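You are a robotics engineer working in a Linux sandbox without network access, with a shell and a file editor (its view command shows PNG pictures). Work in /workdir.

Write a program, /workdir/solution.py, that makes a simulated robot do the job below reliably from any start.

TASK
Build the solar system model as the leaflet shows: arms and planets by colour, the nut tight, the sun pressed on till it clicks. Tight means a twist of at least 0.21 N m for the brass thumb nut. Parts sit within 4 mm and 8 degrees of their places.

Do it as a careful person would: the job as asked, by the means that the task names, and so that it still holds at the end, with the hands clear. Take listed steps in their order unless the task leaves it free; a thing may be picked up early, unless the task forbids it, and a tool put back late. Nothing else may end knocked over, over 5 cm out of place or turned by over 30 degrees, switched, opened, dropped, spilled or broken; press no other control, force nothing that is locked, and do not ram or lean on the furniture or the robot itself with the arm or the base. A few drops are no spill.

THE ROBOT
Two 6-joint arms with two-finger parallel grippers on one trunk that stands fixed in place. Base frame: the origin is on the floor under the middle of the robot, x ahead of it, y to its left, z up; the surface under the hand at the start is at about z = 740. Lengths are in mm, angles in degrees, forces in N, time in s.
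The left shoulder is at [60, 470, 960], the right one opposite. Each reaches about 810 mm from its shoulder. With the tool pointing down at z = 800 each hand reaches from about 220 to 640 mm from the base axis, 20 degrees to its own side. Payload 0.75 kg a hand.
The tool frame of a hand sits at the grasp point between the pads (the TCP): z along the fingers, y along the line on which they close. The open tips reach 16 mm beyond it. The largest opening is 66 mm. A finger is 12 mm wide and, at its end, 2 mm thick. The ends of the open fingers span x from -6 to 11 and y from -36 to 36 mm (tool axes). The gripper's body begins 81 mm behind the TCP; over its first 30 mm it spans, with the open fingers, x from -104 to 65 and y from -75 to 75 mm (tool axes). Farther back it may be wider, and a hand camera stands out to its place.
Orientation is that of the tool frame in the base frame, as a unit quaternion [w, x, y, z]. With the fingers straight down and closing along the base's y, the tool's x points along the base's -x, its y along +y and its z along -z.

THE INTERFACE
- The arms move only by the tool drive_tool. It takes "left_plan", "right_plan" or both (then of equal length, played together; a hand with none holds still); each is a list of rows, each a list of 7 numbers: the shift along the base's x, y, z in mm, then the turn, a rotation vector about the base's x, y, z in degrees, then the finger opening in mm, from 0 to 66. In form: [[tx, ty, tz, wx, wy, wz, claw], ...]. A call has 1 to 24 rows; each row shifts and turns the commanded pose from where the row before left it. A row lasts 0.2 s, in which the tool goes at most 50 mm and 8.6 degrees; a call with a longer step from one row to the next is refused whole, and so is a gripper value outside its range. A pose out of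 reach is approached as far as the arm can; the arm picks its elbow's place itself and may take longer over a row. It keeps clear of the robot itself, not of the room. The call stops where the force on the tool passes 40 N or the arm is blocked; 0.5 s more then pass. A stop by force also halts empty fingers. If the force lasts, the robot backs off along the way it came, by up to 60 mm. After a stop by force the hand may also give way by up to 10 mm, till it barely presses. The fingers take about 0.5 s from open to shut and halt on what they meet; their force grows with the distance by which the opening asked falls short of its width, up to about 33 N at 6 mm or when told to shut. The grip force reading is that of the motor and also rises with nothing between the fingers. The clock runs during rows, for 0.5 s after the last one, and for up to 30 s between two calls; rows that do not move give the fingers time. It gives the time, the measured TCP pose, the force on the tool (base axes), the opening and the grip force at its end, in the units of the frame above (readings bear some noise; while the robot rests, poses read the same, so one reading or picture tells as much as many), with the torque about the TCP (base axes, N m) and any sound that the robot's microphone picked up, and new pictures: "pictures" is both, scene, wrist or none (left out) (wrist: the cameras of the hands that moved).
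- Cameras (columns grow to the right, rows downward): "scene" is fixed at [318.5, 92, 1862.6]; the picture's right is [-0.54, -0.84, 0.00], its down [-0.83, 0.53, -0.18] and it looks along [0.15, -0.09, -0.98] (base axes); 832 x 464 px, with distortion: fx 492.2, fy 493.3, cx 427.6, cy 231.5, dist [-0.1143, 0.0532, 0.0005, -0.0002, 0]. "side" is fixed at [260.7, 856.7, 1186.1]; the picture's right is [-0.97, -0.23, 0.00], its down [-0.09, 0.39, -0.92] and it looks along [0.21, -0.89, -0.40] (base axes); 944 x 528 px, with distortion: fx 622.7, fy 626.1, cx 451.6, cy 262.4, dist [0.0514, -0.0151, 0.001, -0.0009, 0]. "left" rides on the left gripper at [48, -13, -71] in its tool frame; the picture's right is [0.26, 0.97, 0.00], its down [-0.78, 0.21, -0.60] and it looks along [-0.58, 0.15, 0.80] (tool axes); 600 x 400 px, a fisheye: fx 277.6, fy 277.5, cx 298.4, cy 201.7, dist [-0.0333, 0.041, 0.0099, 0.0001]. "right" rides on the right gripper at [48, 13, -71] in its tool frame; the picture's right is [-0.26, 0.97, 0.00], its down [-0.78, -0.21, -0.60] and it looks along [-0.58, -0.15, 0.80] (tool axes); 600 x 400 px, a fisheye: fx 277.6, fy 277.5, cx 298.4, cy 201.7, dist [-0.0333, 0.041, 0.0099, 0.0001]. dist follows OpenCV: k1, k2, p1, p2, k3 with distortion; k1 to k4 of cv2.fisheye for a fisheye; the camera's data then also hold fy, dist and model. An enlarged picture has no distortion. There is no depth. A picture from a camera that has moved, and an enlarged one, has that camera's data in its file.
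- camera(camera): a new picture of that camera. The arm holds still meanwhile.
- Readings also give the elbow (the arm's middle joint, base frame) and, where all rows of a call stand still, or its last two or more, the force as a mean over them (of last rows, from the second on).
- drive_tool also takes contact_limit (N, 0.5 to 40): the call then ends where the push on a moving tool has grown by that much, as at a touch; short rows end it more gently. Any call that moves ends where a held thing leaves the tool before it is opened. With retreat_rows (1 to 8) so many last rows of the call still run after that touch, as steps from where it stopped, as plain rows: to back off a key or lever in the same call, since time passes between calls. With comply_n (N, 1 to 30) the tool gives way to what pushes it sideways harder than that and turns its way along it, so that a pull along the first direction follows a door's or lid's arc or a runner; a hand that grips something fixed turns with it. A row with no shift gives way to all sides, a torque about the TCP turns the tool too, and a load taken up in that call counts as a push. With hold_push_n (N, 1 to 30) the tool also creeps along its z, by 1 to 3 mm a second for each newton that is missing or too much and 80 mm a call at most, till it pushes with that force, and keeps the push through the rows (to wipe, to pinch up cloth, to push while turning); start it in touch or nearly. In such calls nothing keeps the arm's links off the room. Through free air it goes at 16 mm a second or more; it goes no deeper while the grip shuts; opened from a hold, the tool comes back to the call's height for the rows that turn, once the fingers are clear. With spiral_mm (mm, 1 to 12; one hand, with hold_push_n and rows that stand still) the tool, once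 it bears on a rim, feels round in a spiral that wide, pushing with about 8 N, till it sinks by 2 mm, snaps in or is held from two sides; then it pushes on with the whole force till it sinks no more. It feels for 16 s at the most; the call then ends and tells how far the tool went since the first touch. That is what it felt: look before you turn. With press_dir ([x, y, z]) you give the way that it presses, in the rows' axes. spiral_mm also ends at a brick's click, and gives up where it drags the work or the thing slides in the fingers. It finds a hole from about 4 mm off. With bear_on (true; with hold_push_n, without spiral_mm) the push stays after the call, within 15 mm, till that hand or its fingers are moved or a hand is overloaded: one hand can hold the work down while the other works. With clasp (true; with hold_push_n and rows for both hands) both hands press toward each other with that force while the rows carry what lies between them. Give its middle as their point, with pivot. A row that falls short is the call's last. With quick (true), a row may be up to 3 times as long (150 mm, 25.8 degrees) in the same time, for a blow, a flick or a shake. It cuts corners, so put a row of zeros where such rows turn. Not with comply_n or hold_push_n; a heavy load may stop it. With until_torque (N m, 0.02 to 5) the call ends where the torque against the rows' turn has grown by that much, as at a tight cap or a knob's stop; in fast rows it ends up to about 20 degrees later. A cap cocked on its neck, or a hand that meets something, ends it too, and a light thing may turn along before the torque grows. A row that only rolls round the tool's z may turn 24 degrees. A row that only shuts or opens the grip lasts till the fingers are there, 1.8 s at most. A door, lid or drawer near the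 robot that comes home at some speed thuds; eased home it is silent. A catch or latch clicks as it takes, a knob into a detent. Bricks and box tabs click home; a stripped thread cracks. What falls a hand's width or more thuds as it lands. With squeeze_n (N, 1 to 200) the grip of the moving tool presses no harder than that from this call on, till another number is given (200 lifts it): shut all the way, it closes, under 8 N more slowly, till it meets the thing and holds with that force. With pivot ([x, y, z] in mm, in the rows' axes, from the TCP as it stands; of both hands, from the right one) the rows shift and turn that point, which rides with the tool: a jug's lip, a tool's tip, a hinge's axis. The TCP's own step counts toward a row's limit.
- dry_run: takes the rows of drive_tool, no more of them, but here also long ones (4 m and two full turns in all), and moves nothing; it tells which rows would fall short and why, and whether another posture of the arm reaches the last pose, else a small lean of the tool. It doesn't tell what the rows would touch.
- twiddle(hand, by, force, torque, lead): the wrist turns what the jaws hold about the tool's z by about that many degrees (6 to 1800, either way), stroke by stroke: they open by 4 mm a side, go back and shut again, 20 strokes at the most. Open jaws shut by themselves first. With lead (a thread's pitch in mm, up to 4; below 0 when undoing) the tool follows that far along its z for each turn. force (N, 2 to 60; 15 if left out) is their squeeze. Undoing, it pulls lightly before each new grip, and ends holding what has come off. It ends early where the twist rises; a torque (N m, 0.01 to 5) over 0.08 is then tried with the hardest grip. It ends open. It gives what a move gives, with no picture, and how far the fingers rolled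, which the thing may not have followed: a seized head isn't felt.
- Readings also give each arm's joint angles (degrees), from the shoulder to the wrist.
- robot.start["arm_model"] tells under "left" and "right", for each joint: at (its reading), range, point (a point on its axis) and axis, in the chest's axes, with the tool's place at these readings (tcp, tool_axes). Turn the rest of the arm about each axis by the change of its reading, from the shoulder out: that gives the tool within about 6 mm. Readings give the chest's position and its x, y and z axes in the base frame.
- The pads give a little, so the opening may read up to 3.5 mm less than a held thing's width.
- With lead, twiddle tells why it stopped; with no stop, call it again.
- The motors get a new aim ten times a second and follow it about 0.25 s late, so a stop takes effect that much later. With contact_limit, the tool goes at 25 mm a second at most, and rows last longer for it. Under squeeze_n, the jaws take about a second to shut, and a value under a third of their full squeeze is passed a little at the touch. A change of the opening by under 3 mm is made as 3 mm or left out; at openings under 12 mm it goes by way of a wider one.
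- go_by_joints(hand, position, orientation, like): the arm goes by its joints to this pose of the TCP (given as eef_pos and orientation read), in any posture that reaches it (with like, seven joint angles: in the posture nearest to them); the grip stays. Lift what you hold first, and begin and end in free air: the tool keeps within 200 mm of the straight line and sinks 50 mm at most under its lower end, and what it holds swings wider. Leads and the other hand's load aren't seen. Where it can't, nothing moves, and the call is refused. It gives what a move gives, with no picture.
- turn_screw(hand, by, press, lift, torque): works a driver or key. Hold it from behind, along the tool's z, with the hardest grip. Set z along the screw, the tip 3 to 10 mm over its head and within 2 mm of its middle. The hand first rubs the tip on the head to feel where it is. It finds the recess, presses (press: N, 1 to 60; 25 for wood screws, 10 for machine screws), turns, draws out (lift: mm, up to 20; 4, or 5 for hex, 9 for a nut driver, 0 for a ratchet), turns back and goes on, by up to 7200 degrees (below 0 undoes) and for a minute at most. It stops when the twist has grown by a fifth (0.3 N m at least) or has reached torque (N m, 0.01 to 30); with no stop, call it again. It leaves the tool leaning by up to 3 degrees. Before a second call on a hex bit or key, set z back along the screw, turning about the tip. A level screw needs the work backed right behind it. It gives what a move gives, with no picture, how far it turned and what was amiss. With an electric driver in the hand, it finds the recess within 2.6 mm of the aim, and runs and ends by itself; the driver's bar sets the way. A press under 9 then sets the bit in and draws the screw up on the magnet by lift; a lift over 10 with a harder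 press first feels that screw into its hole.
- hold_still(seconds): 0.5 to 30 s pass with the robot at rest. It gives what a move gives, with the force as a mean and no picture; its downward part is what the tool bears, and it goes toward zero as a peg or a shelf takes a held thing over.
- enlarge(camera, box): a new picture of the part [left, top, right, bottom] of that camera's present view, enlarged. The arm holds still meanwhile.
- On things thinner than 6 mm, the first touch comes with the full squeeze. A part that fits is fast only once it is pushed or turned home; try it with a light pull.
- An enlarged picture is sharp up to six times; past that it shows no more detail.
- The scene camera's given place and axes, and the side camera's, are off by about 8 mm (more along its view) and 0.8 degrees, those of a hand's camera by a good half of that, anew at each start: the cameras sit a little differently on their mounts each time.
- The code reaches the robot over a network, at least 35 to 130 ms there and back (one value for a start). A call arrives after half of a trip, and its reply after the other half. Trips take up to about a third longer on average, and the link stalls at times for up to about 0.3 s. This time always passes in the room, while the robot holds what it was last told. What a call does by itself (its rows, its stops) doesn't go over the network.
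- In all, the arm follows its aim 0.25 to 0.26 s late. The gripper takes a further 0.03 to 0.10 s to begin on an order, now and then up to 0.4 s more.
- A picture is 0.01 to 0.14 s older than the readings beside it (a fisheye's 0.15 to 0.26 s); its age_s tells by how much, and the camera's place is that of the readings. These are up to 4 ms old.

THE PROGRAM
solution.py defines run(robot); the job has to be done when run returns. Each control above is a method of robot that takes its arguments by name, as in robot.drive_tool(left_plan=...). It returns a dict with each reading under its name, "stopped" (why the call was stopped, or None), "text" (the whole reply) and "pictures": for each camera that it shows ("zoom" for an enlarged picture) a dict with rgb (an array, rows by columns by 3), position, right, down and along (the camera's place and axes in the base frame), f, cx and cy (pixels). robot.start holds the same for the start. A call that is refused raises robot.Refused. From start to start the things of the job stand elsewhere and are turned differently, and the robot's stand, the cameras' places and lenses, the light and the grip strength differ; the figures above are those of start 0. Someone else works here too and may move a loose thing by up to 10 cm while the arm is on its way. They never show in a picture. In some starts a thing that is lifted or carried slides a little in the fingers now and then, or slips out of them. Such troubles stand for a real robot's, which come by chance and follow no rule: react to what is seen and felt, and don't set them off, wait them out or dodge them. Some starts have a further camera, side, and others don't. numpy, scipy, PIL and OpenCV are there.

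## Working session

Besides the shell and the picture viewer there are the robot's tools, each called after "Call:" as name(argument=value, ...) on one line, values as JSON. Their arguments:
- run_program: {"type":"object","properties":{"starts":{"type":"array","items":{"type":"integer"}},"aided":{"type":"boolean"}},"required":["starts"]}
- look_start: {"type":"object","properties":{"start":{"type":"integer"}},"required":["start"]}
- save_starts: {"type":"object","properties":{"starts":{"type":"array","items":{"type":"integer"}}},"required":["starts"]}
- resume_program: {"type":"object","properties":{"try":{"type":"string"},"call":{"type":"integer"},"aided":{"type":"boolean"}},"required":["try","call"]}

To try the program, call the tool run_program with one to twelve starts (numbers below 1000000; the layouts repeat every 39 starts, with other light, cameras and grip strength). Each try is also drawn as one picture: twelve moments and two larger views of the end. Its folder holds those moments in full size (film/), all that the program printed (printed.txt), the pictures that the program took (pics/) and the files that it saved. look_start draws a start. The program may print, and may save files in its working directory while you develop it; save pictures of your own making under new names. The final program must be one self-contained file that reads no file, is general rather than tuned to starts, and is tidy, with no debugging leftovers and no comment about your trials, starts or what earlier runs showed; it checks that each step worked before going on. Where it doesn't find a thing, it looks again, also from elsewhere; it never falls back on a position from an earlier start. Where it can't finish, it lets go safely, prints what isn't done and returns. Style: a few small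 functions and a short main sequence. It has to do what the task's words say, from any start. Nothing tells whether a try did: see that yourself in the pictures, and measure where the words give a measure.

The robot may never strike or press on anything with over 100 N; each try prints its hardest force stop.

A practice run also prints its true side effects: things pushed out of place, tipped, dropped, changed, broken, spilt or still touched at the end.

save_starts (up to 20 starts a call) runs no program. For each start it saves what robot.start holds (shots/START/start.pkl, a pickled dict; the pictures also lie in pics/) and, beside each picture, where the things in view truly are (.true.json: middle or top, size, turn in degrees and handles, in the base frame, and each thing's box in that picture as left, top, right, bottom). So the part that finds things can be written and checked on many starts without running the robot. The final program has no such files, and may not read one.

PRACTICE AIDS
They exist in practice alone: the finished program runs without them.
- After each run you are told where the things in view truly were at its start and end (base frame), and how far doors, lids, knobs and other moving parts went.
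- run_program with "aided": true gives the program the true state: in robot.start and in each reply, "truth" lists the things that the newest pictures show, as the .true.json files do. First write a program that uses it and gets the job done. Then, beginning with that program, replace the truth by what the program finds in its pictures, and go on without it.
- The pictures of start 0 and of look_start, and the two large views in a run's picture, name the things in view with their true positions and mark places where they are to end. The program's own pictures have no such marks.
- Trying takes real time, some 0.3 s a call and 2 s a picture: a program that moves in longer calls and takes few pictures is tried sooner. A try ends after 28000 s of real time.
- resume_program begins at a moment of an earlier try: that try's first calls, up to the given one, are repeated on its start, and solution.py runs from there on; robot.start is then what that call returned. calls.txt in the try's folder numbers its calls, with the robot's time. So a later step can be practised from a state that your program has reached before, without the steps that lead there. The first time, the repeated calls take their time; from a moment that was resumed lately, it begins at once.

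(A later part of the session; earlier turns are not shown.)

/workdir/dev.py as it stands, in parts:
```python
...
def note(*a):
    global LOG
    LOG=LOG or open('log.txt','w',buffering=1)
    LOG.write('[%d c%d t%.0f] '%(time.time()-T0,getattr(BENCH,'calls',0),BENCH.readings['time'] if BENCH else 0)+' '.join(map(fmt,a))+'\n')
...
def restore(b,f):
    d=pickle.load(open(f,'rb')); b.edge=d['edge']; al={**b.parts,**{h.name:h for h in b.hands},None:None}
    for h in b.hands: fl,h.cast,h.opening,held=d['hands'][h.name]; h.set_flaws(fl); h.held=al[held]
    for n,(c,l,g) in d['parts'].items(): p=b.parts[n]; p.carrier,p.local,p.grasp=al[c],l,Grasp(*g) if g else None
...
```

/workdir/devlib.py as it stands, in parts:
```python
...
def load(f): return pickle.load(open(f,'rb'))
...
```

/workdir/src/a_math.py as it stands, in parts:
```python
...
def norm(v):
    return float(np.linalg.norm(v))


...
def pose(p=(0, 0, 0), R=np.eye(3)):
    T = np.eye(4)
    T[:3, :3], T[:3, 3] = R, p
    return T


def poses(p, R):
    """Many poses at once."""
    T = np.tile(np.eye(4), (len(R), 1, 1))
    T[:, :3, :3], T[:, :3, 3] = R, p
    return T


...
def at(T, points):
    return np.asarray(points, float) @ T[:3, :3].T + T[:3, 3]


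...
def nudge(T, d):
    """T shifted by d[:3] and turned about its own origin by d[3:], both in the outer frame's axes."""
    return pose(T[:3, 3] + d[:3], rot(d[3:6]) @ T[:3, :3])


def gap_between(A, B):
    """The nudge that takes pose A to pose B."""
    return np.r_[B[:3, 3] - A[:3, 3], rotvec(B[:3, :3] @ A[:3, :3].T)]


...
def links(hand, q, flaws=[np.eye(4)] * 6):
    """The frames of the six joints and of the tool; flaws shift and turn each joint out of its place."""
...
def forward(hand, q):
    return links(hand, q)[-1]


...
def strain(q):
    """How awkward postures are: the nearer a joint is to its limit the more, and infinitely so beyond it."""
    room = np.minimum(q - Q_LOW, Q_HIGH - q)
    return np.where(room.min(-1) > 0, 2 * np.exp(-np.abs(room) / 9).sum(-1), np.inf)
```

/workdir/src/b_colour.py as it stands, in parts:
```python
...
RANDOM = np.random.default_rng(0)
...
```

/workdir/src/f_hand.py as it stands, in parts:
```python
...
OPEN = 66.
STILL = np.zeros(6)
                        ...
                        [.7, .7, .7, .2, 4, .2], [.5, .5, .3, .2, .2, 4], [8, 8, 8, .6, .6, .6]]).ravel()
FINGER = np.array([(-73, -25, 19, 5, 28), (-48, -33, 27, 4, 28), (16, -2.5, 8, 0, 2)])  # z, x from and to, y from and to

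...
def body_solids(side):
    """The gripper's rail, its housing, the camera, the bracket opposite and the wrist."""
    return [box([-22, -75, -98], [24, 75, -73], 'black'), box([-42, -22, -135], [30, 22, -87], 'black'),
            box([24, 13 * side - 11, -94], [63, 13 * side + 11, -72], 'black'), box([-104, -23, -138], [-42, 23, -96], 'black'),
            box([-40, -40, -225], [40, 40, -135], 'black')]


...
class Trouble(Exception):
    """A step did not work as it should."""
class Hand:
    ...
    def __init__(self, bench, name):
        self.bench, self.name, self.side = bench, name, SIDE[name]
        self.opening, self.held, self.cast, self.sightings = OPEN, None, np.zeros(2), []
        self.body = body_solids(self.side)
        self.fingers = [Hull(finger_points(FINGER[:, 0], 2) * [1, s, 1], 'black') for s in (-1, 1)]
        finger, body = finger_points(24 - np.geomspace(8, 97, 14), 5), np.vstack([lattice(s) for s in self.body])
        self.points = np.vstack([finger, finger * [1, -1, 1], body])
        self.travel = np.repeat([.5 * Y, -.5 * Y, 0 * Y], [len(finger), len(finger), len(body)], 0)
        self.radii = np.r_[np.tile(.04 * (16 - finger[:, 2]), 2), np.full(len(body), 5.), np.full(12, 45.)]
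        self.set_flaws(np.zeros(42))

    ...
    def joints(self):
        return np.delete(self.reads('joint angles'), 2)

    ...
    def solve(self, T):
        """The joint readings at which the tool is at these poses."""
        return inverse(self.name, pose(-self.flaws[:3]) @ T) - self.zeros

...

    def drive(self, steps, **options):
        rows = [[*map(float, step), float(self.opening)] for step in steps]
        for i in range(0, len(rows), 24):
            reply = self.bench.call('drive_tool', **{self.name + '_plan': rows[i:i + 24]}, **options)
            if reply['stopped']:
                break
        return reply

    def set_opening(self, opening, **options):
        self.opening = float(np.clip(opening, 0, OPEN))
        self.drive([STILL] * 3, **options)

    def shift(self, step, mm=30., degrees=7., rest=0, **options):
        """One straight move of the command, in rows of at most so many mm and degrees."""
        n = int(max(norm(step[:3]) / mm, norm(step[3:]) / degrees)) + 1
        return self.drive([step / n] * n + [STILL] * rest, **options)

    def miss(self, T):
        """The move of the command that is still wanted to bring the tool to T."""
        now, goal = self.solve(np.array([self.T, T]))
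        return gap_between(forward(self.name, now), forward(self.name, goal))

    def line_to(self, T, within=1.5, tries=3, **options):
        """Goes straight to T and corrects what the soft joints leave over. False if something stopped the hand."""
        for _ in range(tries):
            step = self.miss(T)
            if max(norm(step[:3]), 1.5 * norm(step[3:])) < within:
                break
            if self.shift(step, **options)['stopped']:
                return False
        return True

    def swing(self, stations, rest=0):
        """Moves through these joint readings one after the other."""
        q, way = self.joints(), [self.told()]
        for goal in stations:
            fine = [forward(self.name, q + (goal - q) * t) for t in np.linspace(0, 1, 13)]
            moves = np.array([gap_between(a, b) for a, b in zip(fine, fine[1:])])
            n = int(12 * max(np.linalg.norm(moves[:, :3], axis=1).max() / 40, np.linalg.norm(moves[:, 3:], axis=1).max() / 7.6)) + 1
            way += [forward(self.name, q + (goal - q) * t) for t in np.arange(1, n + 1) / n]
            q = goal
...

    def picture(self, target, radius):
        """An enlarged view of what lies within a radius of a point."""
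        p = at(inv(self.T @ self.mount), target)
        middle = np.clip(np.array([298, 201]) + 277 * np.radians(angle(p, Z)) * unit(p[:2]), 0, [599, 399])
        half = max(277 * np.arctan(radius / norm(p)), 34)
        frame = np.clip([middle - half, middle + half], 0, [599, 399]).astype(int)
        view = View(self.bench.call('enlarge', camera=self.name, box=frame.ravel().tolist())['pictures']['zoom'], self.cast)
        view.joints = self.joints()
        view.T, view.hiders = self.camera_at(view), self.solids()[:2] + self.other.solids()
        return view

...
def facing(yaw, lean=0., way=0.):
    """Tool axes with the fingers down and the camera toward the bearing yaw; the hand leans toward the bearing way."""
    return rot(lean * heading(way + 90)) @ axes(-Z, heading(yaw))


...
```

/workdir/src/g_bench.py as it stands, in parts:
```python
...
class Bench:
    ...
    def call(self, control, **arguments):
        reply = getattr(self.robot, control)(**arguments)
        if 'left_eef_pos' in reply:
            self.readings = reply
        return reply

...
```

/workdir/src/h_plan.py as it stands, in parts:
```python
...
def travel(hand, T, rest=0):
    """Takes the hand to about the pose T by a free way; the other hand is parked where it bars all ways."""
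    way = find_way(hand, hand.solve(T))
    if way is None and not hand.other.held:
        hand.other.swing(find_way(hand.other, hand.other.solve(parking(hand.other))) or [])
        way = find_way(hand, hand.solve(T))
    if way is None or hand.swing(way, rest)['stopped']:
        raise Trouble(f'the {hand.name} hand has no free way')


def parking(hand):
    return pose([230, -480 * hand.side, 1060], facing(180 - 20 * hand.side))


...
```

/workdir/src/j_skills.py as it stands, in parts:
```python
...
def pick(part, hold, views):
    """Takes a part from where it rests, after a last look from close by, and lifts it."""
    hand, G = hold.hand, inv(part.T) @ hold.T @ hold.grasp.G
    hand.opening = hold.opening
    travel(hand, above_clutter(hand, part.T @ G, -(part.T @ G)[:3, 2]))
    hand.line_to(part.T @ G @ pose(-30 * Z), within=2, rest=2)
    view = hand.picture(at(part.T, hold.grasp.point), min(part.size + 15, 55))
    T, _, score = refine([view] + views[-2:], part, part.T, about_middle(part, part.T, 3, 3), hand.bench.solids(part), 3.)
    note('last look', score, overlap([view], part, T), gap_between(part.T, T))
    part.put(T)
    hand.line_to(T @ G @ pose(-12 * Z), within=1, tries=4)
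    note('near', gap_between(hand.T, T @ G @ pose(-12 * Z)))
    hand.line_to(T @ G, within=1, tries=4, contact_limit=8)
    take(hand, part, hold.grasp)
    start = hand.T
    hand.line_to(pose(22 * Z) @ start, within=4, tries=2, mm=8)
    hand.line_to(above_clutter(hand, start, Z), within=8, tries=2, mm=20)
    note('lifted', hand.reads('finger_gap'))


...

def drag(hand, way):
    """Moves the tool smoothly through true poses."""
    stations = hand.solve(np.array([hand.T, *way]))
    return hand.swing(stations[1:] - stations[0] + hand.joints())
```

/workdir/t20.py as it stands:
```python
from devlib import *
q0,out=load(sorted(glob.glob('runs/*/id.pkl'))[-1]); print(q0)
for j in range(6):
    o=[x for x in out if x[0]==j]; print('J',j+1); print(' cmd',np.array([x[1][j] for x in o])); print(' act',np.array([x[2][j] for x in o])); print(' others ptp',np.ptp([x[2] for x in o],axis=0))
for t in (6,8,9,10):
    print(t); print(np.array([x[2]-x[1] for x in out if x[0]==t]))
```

Call:
run_program(starts=[0])

```text
start 0: the program ran to its end; ended at 175 s after 163 calls; force stops 0; side effects: none; picture: runs/014_start0/film.png
truly, at the start (base frame, mm): solar system base middle [408.0, -4.0, 794.0], turned -12.0 degrees; mercury arm middle [385.0, 331.0, 757.0], turned 60.0 degrees; venus arm middle [600.0, 331.0, 757.0], turned 154.0 degrees; earth arm middle [323.0, 190.0, 757.0], turned 147.0 degrees; mars arm middle [507.0, 186.0, 771.0], turned -91.0 degrees; jupiter arm middle [489.0, 384.0, 758.0], turned -72.0 degrees; saturn arm middle [338.0, 341.0, 757.0], turned 114.0 degrees; uranus arm middle [584.0, 209.0, 771.0], turned -91.0 degrees; neptune arm middle [475.0, 147.0, 757.0], turned 147.0 degrees; mercury ball middle [470.0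, -395.0, 767.0], turned 96.0 degrees; venus ball middle [526.0, -388.0, 770.0], turned -40.0 degrees; earth ball middle [578.0, -396.0, 771.0], turned 106.0 degrees; mars ball middle [449.0, -193.0, 758.0], turned 93.0 degrees; jupiter ball middle [375.0, -414.0, 781.0], turned 78.0 degrees; saturn ball middle [526.0, -305.0, 777.0], turned 160.0 degrees; uranus ball middle [440.0, -449.0, 774.0], turned -6.0 degrees
truly, at the end (base frame, mm): solar system base middle [408.0, -4.0, 794.0], turned -12.0 degrees; mercury arm middle [385.0, 331.0, 757.0], turned 60.0 degrees; venus arm middle [600.0, 331.0, 757.0], turned 154.0 degrees; earth arm middle [323.0, 190.0, 757.0], turned 147.0 degrees; mars arm middle [507.0, 186.0, 771.0], turned -91.0 degrees; jupiter arm middle [489.0, 384.0, 758.0], turned -72.0 degrees; saturn arm middle [338.0, 341.0, 757.0], turned 114.0 degrees; uranus arm middle [584.0, 209.0, 771.0], turned -91.0 degrees; neptune arm middle [475.0, 147.0, 757.0], turned 147.0 degrees; mercury ball middle [470.0, -395.0, 767.0], turned 96.0 degrees; venus ball middle [526.0, -388.0, 770.0], turned -40.0 degrees; earth ball middle [578.0, -396.0, 771.0], turned 106.0 degrees; mars ball middle [449.0, -193.0, 758.0], turned 93.0 degrees; jupiter ball middle [375.0, -414.0, 781.0], turned 78.0 degrees; saturn ball middle [526.0, -305.0, 777.0], turned 160.0 degrees; uranus ball middle [440.0, -449.0, 774.0], turned -6.0 degrees
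```

```bash
cd /workdir; ./py t20.py
```

```text
[54.4 45.5 50.7  6.6 81.4 11.2]
J 1
 cmd [ 0.2  0.4  0.6  0.8  1.   0.8  0.6  0.4  0.2  0.  -0.2 -0.4 -0.6 -0.8 -1.  -0.8 -0.6 -0.4 -0.2  0. ]
 act [-0.06  0.    0.25  0.41  0.57  0.57  0.54  0.32  0.18 -0.06 -0.3  -0.56 -0.67 -0.91 -1.06 -1.06 -1.08 -0.84 -0.59 -0.43]
 others ptp [1.65 0.28 0.44 0.1  0.36 0.35]
J 2
 cmd [ 0.35  0.7   1.05  1.4   1.75  1.4   1.05  0.7   0.35  0.   -0.35 -0.7  -1.05 -1.4  -1.75 -1.4  -1.05 -0.7  -0.35  0.  ]
 act [ 0.07  0.37  0.32  0.79  1.14  1.36  1.33  1.27  1.46  1.35  1.34  1.13  0.81  0.64 -0.07 -0.19 -0.19 -0.29 -0.24 -0.22]
 others ptp [0.06 1.75 1.27 0.27 1.12 0.25]
J 3
 cmd [ 0.3  0.6  0.9  1.2  1.5  1.2  0.9  0.6  0.3  0.  -0.3 -0.6 -0.9 -1.2 -1.5 -1.2 -0.9 -0.6 -0.3  0. ]
 act [ 0.76  0.88  1.45  1.83  1.95  1.99  1.83  0.92  0.88  0.71  0.14  0.11 -0.53 -0.7  -0.8  -0.94 -0.7  -0.32 -0.09 -0.15]
 others ptp [0.07 0.35 2.93 0.37 0.57 0.21]
J 4
 cmd [ 0.4  0.8  1.2  1.6  2.   1.6  1.2  0.8  0.4  0.  -0.4 -0.8 -1.2 -1.6 -2.  -1.6 -1.2 -0.8 -0.4  0. ]
 act [ 0.4   0.66  1.01  1.59  1.95  1.95  1.65  1.27  0.69  0.34 -0.08 -0.53 -0.94 -1.04 -1.45 -1.55 -1.15 -0.73 -0.48 -0.05]
 others ptp [0.08 0.11 1.1  3.51 0.97 0.32]
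J 5
 cmd [ 0.4  0.8  1.2  1.6  2.   1.6  1.2  0.8  0.4  0.  -0.4 -0.8 -1.2 -1.6 -2.  -1.6 -1.2 -0.8 -0.4  0. ]
 act [-0.86 -0.73  0.19  0.42  0.83  1.5   0.92  0.07 -0.3  -0.93 -0.85 -1.77 -1.88 -2.33 -3.27 -2.72 -2.27 -1.54 -1.71 -1.25]
 others ptp [0.07 0.24 1.18 0.21 4.78 0.3 ]
J 6
 cmd [ 0.4  0.8  1.2  1.6  2.   1.6  1.2  0.8  0.4  0.  -0.4 -0.8 -1.2 -1.6 -2.  -1.6 -1.2 -0.8 -0.4  0. ]
 act [-0.3   0.16  0.57  1.13  1.71  1.36  1.21  0.4   0.13  0.02 -0.4  -0.86 -1.36 -1.77 -2.23 -2.23 -1.76 -1.34 -0.99 -0.62]
 others ptp [0.06 0.2  0.73 0.38 0.61 3.95]
6
[[-0.32  0.21  0.5   0.11 -0.89 -0.62]
 [-0.31  0.19  0.53  0.11 -0.9  -0.61]
 [-0.31  0.19  0.54  0.12 -0.92 -0.61]
 [-0.32  0.17  0.58  0.12 -0.94 -0.62]]
8
[[-0.39 -0.57  0.48  0.64 -0.98 -0.36]
 [-0.28  1.33  1.24  0.32 -1.41 -0.13]
 [-0.36 -0.56  0.31  0.35 -0.6  -0.98]
 [-0.16 -0.39  1.01 -0.09 -1.12 -0.18]
 [-0.21  1.34  1.15 -0.14 -1.18 -0.18]
 [-0.25  1.19  0.16  0.06 -0.57 -0.3 ]
 [-0.38  1.45  1.19  0.28 -0.86 -0.81]
 [-0.22  1.15  0.96  0.39 -1.26 -0.3 ]
 [-0.2  -0.49  1.52  0.5  -1.49 -0.24]
 [-0.16 -1.01  1.98  0.31 -1.3  -0.42]
 [-0.24 -0.56  0.44  0.54 -1.31 -0.21]
 [-0.02 -0.73  0.84  0.27 -1.55  0.02]]
9
[[-0.36  0.24  0.67  0.14 -0.83 -0.52]
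 [-0.35  0.16  0.69  0.39 -0.82 -0.44]
 [-0.38  0.7   0.97  0.3  -1.15 -0.63]
 [-0.18  1.01  0.97  0.26 -1.33 -0.23]
 [-0.09  0.28  1.02  0.1  -1.1  -0.33]
 [-0.17  0.1   1.36  0.25 -1.46 -0.56]]
10
[[-0.33  1.05  0.08  0.13 -0.65 -0.48]
 [-0.33  0.39  0.91  0.21 -1.14 -0.43]
 [-0.26  0.23  0.42  0.2  -0.91 -0.31]
 [-0.16  0.32  0.73  0.16 -0.74 -0.32]
 [-0.21  0.43  0.82  0.42 -0.98 -0.23]
 [-0.28  0.61  0.69  0.29 -0.79 -0.37]]
```

```bash
cd /workdir; cat > t20.py <<'E'
from devlib import *
q0,out=load(sorted(glob.glob('runs/*/id.pkl'))[-1]); print(q0)
print('pose-IK minus joints: std',np.std([x[2]-x[3] for x in out],axis=0),np.mean([x[2]-x[3] for x in out],axis=0))
np.set_printoptions(precision=1)
for j in (0,2,5):
    o=[x for x in out if x[0]==j]; print('J',j+1); print(np.array([x[3] for x in o]).T)
    print(np.array([forward('left',q0+x[2])[:3,3]-forward('left',q0+x[1])[:3,3] for x in o]).T)
E
./py t20.py
```

```text
[54.4 45.5 50.7  6.6 81.4 11.2]
pose-IK minus joints: std [0.03 0.06 0.1  0.05 0.09 0.05] [ 0.   -0.1   0.14  0.   -0.09  0.05]
J 1
[[-0.1  0.   0.3  0.4  0.6  0.6  0.5  0.3  0.2 -0.1 -0.3 -0.5 -0.7 -0.9 -1.1 -1.1 -1.1 -0.8 -0.6 -0.4]
 [ 0.1  0.   0.1  0.1  0.1  0.1  0.1  0.1  0.1  0.1  0.2  0.2  0.2  0.2  0.2  0.2  0.2  0.2  0.2  0.2]
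 [-0.1  0.   0.   0.   0.   0.   0.   0.   0.1  0.   0.   0.  -0.1 -0.1  0.   0.1  0.   0.1  0.1  0.2]
 [ 0.   0.   0.   0.   0.   0.   0.1  0.1  0.1  0.1  0.1  0.1  0.1  0.1  0.1  0.1  0.1  0.1  0.1  0.1]
 [-0.4 -0.7 -0.7 -0.7 -0.7 -0.7 -0.7 -0.7 -0.7 -0.7 -0.7 -0.6 -0.6 -0.5 -0.6 -0.6 -0.4 -0.4 -0.5 -0.7]
 [-0.3 -0.3 -0.3 -0.3 -0.3 -0.4 -0.5 -0.5 -0.5 -0.5 -0.5 -0.4 -0.4 -0.5 -0.5 -0.3 -0.4 -0.4 -0.3 -0.3]]
[[ 2.9  4.6  3.9  4.4  4.6  3.   1.5  1.7  1.3  1.7  1.9  2.3  1.4  1.8  1.4  2.9  4.3  4.   3.7  4.4]
 [-0.1  0.2 -0.  -0.1  0.4 -0.8 -1.6 -1.4 -1.5 -1.2 -1.  -0.9 -1.2 -1.2 -0.8  0.4  1.8  1.6  1.3  0.9]
 [ 0.2  0.1  0.1 -0.2 -0.2 -0.3 -0.4 -0.6 -1.3 -1.1 -1.4 -1.3 -1.2 -1.3 -2.  -2.1 -2.1 -2.2 -2.1 -2.3]]
J 3
[[-0.4 -0.4 -0.4 -0.4 -0.4 -0.4 -0.4 -0.4 -0.4 -0.4 -0.4 -0.4 -0.4 -0.4 -0.4 -0.4 -0.4 -0.4 -0.4 -0.4]
 [-0.1 -0.1 -0.1 -0.1 -0.1 -0.1 -0.1  0.   0.   0.1  0.1  0.1  0.1  0.1  0.1  0.1  0.2  0.1  0.2  0.1]
 [ 0.6  0.7  1.2  1.7  1.7  1.7  1.7  0.8  0.8  0.6 -0.1 -0.2 -0.5 -1.  -1.  -1.  -1.  -0.5 -0.5 -0.2]
 [ 0.4  0.1  0.2  0.3  0.4  0.4  0.4  0.3  0.3  0.3  0.3  0.3  0.3  0.3  0.3  0.3  0.2  0.2  0.3  0.2]
 [-0.9 -0.7 -0.9 -1.  -0.9 -0.9 -0.9 -0.6 -0.7 -0.7 -0.4 -0.6 -0.6 -0.5 -0.6 -0.9 -0.3 -0.8 -0.6 -0.7]
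 [-0.8 -0.8 -0.8 -0.8 -0.8 -0.8 -0.8 -0.8 -0.8 -0.8 -0.8 -0.8 -0.8 -0.8 -0.8 -0.8 -0.7 -0.7 -0.7 -0.7]]
[[ 3.2  4.5  3.6  3.1  3.6  2.9  2.2  3.1  2.8  2.3  2.9  2.6  2.7  2.9  2.5  3.9  3.7  4.2  4.1  4.4]
 [ 0.1  0.2  0.4  0.6 -0.3  0.8  1.8  0.8  1.3  1.9  1.   1.5  1.4  1.2  1.8  0.   0.8 -0.1 -0.4 -0.6]
 [-0.4  1.  -0.4 -1.4  0.1 -1.5 -3.1 -0.8 -2.4 -3.1 -1.2 -2.7 -2.8 -2.1 -3.6 -1.6 -0.8 -1.2  0.3  0.1]]
J 6
[[-0.4 -0.4 -0.4 -0.3 -0.3 -0.3 -0.3 -0.3 -0.3 -0.3 -0.3 -0.3 -0.3 -0.3 -0.3 -0.3 -0.3 -0.3 -0.3 -0.3]
 [ 0.3  0.3  0.3  0.3  0.3  0.3  0.3  0.3  0.3  0.3  0.3  0.3  0.3  0.3  0.3  0.3  0.3  0.3  0.3  0.3]
 [ 0.7  0.7  0.6  0.6  0.5  0.5  0.5  0.5  0.3  0.3  0.3  0.3  0.3  0.3  0.2  0.2  0.3  0.3  0.3  0.3]
 [ 0.1  0.1  0.1  0.   0.   0.   0.   0.3  0.2  0.2  0.2  0.2  0.2  0.2  0.2  0.2  0.2  0.2  0.2  0.2]
 [-1.3 -1.  -0.9 -0.9 -0.9 -0.9 -0.9 -0.8 -0.7 -0.7 -0.7 -0.7 -0.7 -0.7 -0.7 -0.7 -0.9 -0.6 -0.6 -0.7]
 [-0.4  0.1  0.6  1.1  1.6  1.3  1.2  0.3  0.1 -0.1 -0.5 -0.9 -1.4 -1.8 -2.2 -2.2 -1.8 -1.5 -1.1 -0.7]]
[[ 3.5  2.8  2.9  3.   3.1  3.1  3.1  2.3  2.7  2.7  2.7  2.7  2.7  2.8  2.8  2.9  3.1  2.6  2.6  2.9]
 [ 0.8  1.6  1.7  1.7  1.7  1.6  1.5  1.   0.7  0.7  0.7  0.7  0.6  0.6  0.5  0.5  0.3  1.   1.1  0.9]
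 [-6.1 -6.  -5.9 -5.6 -5.5 -5.3 -5.3 -5.1 -4.3 -4.2 -4.3 -4.3 -4.2 -4.1 -4.1 -4.  -4.4 -4.4 -4.4 -4.4]]
```

```bash
cd /workdir; python3 - <<'E'
s=open('src/f_hand.py').read()
s=s.replace('''FINGER = np''','''BAND = np.array([.23, .8, .36, .17, .38, .18])  # degrees by which friction lets each joint trail its aim
TREMOR = np.array([.05, .15, .2, .12, .22, .15])  # degrees by which each joint misses when it moves
STIFFNESS = np.array([43, 265, 227, 10.4, 37, 10.4])  # N m per radian
SUBSETS = np.array([[i >> j & 1 for j in range(6)] for i in range(1, 64)], bool)
FINGER = np''',1)
s=s.replace("self.body = body_solids(self.side)","self.body, self.slack = body_solids(self.side), np.zeros(6)")
a=s.index('    def drive(self'); b=s.index('    def picture(')
s=s[:a]+'''    def drive(self, steps, **options):
        rows = [[*map(float, step), float(self.opening)] for step in steps]
        for i in range(0, len(rows), 24):
            reply = self.bench.call('drive_tool', **{self.name + '_plan': rows[i:i + 24]}, **options)
            if reply['stopped']:
                self.slack = np.zeros(6)
                break
        return reply

    def set_opening(self, opening, **options):
        self.opening = float(np.clip(opening, 0, OPEN))
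        self.drive([STILL] * 3, **options)

    def swing(self, stations, mm=40., rest=0, **options):
        """Moves the aim through these joint readings one after the other, by at most so many mm a row.
        Each joint's friction band is taken up first, so that all joints set off together."""
        start = q = self.joints()
        way, slack = [q], self.slack
        for goal in stations:
            fine = [forward(self.name, x) for x in np.linspace(q, goal, 7)]
            moves = np.array([gap_between(a, b) for a, b in zip(fine, fine[1:])])
            n = int(6 * max(np.linalg.norm(moves[:, :3], axis=1).max() / mm, np.linalg.norm(moves[:, 3:], axis=1).max() / 7.3)) + 1
            way, q = way + list(np.linspace(q, goal, n + 1)[1:]), goal
        trails = BAND * np.sign(np.diff(way, axis=0).round(4))
        aims = [start, start + trails[0] - slack, *(way[1:] + trails - slack)]
        aims = aims[:2] + [x for a, b in zip(aims[1:], aims[2:]) for x in np.linspace(a, b, 2 + self.too_far(a, b))[1:]]
        tools = [forward(self.name, aim) for aim in aims]
        reply = self.drive([gap_between(a, b) for a, b in zip(tools, tools[1:])] + [STILL] * rest, **options)
        if not reply['stopped']:
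            self.slack = np.clip(trails[-1] + (q - self.joints()) * (np.abs(q - start).max() < 6), -BAND, BAND)
        return reply

    def too_far(self, a, b):
        step = gap_between(forward(self.name, a), forward(self.name, b))
        return norm(step[:3]) > 49 or norm(step[3:]) > 8.5

    def jacobian(self, point):
        """How a point that rides with the tool shifts, and how the tool turns, for a degree of each joint."""
        frames = np.array(links(self.name, self.joints(), self.joint_flaws)[:6])
        spins = np.einsum('nij,nj->ni', frames[:, :3, :3], [self.side * Z, Y, Y, self.side * Z, Y, self.side * Z])
        return np.vstack([np.radians(np.cross(spins, point - frames[:, :3, 3])).T, spins.T])

    def miss(self, T, point=12 * Z):
        """How far a point of the tool is from where it is with the tool at T, and how far the tool is turned from there."""
        return gap_between(self.T @ pose(point), T @ pose(point))

    def along(self, way, **options):
        """Moves the tool through true poses."""
        stations = self.solve(np.array([self.T, *way]))
        if not np.isfinite(strain((stations[-1] + stations[0]) / 2 + (stations[-1] - stations[0]) / 2.2)):
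            raise Trouble(f'a place is out of the {self.name} hand\\'s reach')
        return self.swing(stations[1:] - stations[0] + self.joints(), **options)

    def line_to(self, T, within=2., tries=3, point=12 * Z, weights=(1, 1, 1, .7, .7, .7), **options):
        """Goes straight to T, then corrects what is left with those joints whose move gains more than their tremor loses.
        Returns the weighted miss."""
        for _ in range(tries):
            miss = self.miss(T, point)
            if norm(miss * weights) < within:
                break
            if norm(miss[:3]) > 8 or norm(miss[3:]) > 4:
                step, n = gap_between(self.T, T), int(norm(miss) / 25) + 1
                self.along([nudge(self.T, step * (i + 1) / n) for i in range(n)], **options)
            else:
                J = np.array(weights)[:, None] * self.jacobian(at(self.T, point))
                moves = [subset * np.linalg.lstsq(J * subset, miss * weights, rcond=None)[0] for subset in SUBSETS]
                best = min(moves, key=lambda move: norm(J @ move - miss * weights) ** 2 + norm(J * TREMOR * (move != 0)) ** 2)
                self.swing([self.joints() + best], **options)
        return norm(self.miss(T, point) * weights)

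    def lean(self, force, point=12 * Z, **options):
        """Adds to the aim what makes the soft joints press with this force at a point of the tool."""
        torques = np.degrees(self.jacobian(at(self.T, point))[:3]).T @ force / 1000
        return self.swing([self.joints() + np.degrees(torques / STIFFNESS)], **options)

'''+s[b:]
open('src/f_hand.py','w').write(s)
s=open('src/h_plan.py').read()
s=s.replace("hand.swing(way, rest)","hand.swing(way, rest=rest)")
open('src/h_plan.py','w').write(s)
s=open('src/j_skills.py').read()
s=s[:s.index('\n\ndef drag(')]
s=s.replace("within=1, tries=4, contact_limit=8)","within=1.3, tries=3, mm=5)").replace("within=1, tries=4)","within=1.5, tries=3)")
open('src/j_skills.py','w').write(s)
E
cat > x3.py <<'E'
def experiment(b):
    restore(b,'../010_start0/state_all.pkl'); L,R=b.hands; out=[]
    for h in b.hands: h.swing([h.solve(parking(h))])
    for h in b.hands:
        for k in range(8):
            T=pose([370,0,900]+RANDOM.normal(0,20,3),facing(RANDOM.uniform(0,200)*-h.side+180*0+(0 if k%2 else 0)+(60*-h.side),RANDOM.uniform(5,30),-90*h.side))
            if strain(h.solve(T))>2: continue
            h.swing([h.solve(pose(25*Z)@T)]); e=[h.miss(pose(25*Z)@T)[:3]]
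            for i in range(5): h.line_to(T,within=.0,tries=1); e.append(h.miss(T)[:3])
            h.line_to(pose(-4*Z)@T,within=0,tries=1); e.append(h.miss(pose(-4*Z)@T)[:3])
            note(h.name,*e,h.miss(T)[3:])
        h.swing([h.solve(parking(h))])
E
./mk x3.py
```

```text
(no output)
```

Call:
run_program(starts=[0])

```text
start 0: the program ran to its end; ended at 161 s after 116 calls; force stops 0; side effects: none; picture: runs/015_start0/film.png
truly, at the start (base frame, mm): solar system base middle [408.0, -4.0, 794.0], turned -12.0 degrees; mercury arm middle [385.0, 331.0, 757.0], turned 60.0 degrees; venus arm middle [600.0, 331.0, 757.0], turned 154.0 degrees; earth arm middle [323.0, 190.0, 757.0], turned 147.0 degrees; mars arm middle [507.0, 186.0, 771.0], turned -91.0 degrees; jupiter arm middle [489.0, 384.0, 758.0], turned -72.0 degrees; saturn arm middle [338.0, 341.0, 757.0], turned 114.0 degrees; uranus arm middle [584.0, 209.0, 771.0], turned -91.0 degrees; neptune arm middle [475.0, 147.0, 757.0], turned 147.0 degrees; mercury ball middle [470.0, -395.0, 767.0], turned 96.0 degrees; venus ball middle [526.0, -388.0, 770.0], turned -40.0 degrees; earth ball middle [578.0, -396.0, 771.0], turned 106.0 degrees; mars ball middle [449.0, -193.0, 758.0], turned 93.0 degrees; jupiter ball middle [375.0, -414.0, 781.0], turned 78.0 degrees; saturn ball middle [526.0, -305.0, 777.0], turned 160.0 degrees; uranus ball middle [440.0, -449.0, 774.0], turned -6.0 degrees
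truly, at the end (base frame, mm): solar system base middle [408.0, -4.0, 794.0], turned -12.0 degrees; mercury arm middle [385.0, 331.0, 757.0], turned 60.0 degrees; venus arm middle [600.0, 331.0, 757.0], turned 154.0 degrees; earth arm middle [323.0, 190.0, 757.0], turned 147.0 degrees; mars arm middle [507.0, 186.0, 771.0], turned -91.0 degrees; jupiter arm middle [489.0, 384.0, 758.0], turned -72.0 degrees; saturn arm middle [338.0, 341.0, 757.0], turned 114.0 degrees; uranus arm middle [584.0, 209.0, 771.0], turned -91.0 degrees; neptune arm middle [475.0, 147.0, 757.0], turned 147.0 degrees; mercury ball middle [470.0, -395.0, 767.0], turned 96.0 degrees; venus ball middle [526.0, -388.0, 770.0], turned -40.0 degrees; earth ball middle [578.0, -396.0, 771.0], turned 106.0 degrees; mars ball middle [449.0, -193.0, 758.0], turned 93.0 degrees; jupiter ball middle [375.0, -414.0, 781.0], turned 78.0 degrees; saturn ball middle [526.0, -305.0, 777.0], turned 160.0 degrees; uranus ball middle [440.0, -449.0, 774.0], turned -6.0 degrees
```

```bash
cd /workdir; ./lg
```

```text
runs/015_start0
[14 c9 t19] left [ 8.4  2.2 18.2] [-6.1 -3.1  4.8] [-1.3 -3.   0.7] [1.4 0.8 0.6] [-0.7  0.1  0.2] [-0.8  0.  -0. ] [-0.1 -0.3 -1. ] [-0.  -0.2  0.1]
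[19 c16 t28] left [-0.8 -1.9 -2. ] [ 2.7  1.3 -0.9] [ 2.6 -0.2  0.9] [-0.2  0.4  2.2] [-0.7  0.   1. ] [0.3 0.1 0.7] [ 0.8 -0.8 -1.1] [ 0.7 -0.1 -0. ]
[25 c23 t36] left [-2.7 -2.1  1.4] [ 3.8 -0.2 -0.8] [ 1.3 -0.5  0.9] [ 0.9 -0.7  1.2] [ 1.3 -1.1  2. ] [ 0.8 -0.9  1.3] [ 1.3  0.5 -0.2] [ 0.8  0.7 -0.1]
[31 c30 t45] left [ 2.8 -4.6  3.7] [-2.7 -0.2  1. ] [-0.6 -1.1  2.4] [ 0.5 -1.2  2.7] [-0.4 -1.2 -1.7] [ 1.8 -0.2 -0.3] [-0.7 -0.1 -2.4] [0.1 0.4 0.1]
[36 c37 t52] left [ 2.4 -1.8  0.8] [-2.8 -2.5 -2.5] [-0.5 -1.1  1.5] [-1.5 -0.8  2.3] [-0.4  0.5  3.4] [ 1.3 -1.2  2.3] [-0.1  1.  -1.3] [-0.3  1.6 -0.4]
[41 c44 t61] left [-1.2 -1.5  0.1] [-1.8 -0.1  2.5] [ 1.  -0.6  3.3] [ 0.6  1.  -2.4] [-0.4  0.4 -0.8] [-0.7  0.5 -1.9] [-0.9  0.2 -2.5] [-0.3 -0.3 -0.1]
[48 c51 t70] left [-1.3  0.2  0.3] [ 1.7 -1.3  0.4] [-0.3 -1.5  1.1] [-0.3 -1.3  1.1] [0.2 0.6 0.7] [ 0.5 -0.3  1.3] [ 2.  -1.4  0.5] [-0.1 -0.3  0. ]
[53 c58 t79] left [-0.4 -2.9  2.5] [ 2.4 -0.6 -0.6] [ 0.6 -0.5 -0.7] [ 0.5 -0.7 -0.4] [ 0.6 -1.1  0.1] [-1.   0.3 -0.2] [ 0.4  0.7 -0.9] [ 0.3  0.5 -0.3]
[64 c66 t94] right [ 3.4 -0.7 13.3] [-6.5  2.5 -0.9] [0.1 1.7 0.2] [-0.1 -0.4  0.8] [0.3 0.2 2.5] [ 0.9  1.3 -0.9] [ 0.7  1.6 -2. ] [-0.1  0.2  0.3]
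[70 c73 t104] right [-0.5  2.7 -1.5] [ 1.7 -1.5 -2.4] [-1.5  1.8 -0.5] [-1.   2.4  0.9] [-0.2  0.   0.1] [-0.2 -0.   0.2] [0.6 0.8 1.4] [-0.6 -0.3 -0. ]
[75 c80 t111] right [ 1.  -1.  -2.5] [-1.6  2.8 -1.3] [-0.9  1.4 -0.2] [-0.2  2.2  1.5] [0.9 1.9 1.7] [0.  0.  1.7] [ 1.  -0.5  1.1] [-0.9  1.3  1. ]
[80 c87 t119] right [ 1.   0.6 -1. ] [-3.7  0.1 -1.1] [ 0.   0.4 -0.6] [ 0.1  0.5 -0.5] [ 1.1  1.8 -0.5] [ 0.4  0.5 -1.1] [-1.9 -1.8 -2.1] [-0.3  0.3  0.1]
[86 c94 t127] right [-2.9  2.9  1.8] [ 1.2 -2.2 -3.6] [ 0.8 -0.3  2.3] [-0.4  0.2  3.7] [0.7 1.6 3.8] [-0.2  0.4 -2.2] [-0.5 -0.3 -3.4] [ 0.1  0.5 -0.1]
[93 c101 t138] right [-1.3 -0.7 -5.2] [1.2 0.4 0.3] [-0.5  0.3  1.1] [-1.7  0.7  0.9] [-0.4 -0.5  0.6] [0.9 0.6 2.2] [ 0.9  1.1 -0.2] [-0.4  0.2  0. ]
[99 c108 t148] right [ 0.6  1.5 -2.4] [-1.1  0.7 -1.6] [ 0.5 -0.1  1.5] [0.6 0.1 2.5] [0.2 0.3 2.1] [-0.6  0.2  0.5] [-1.5 -0.3 -3.7] [-0.7  0.1  0.1]
[104 c115 t156] right [-3.8  0.  -5.1] [ 3.8 -0.3 -1. ] [-0.1  0.6  0.9] [1.5 1.1 3. ] [-0.3  1.3  1.9] [3.3 1.4 2.5] [ 0.  -1.2 -2. ] [-0.6  1.1  0.2]
```

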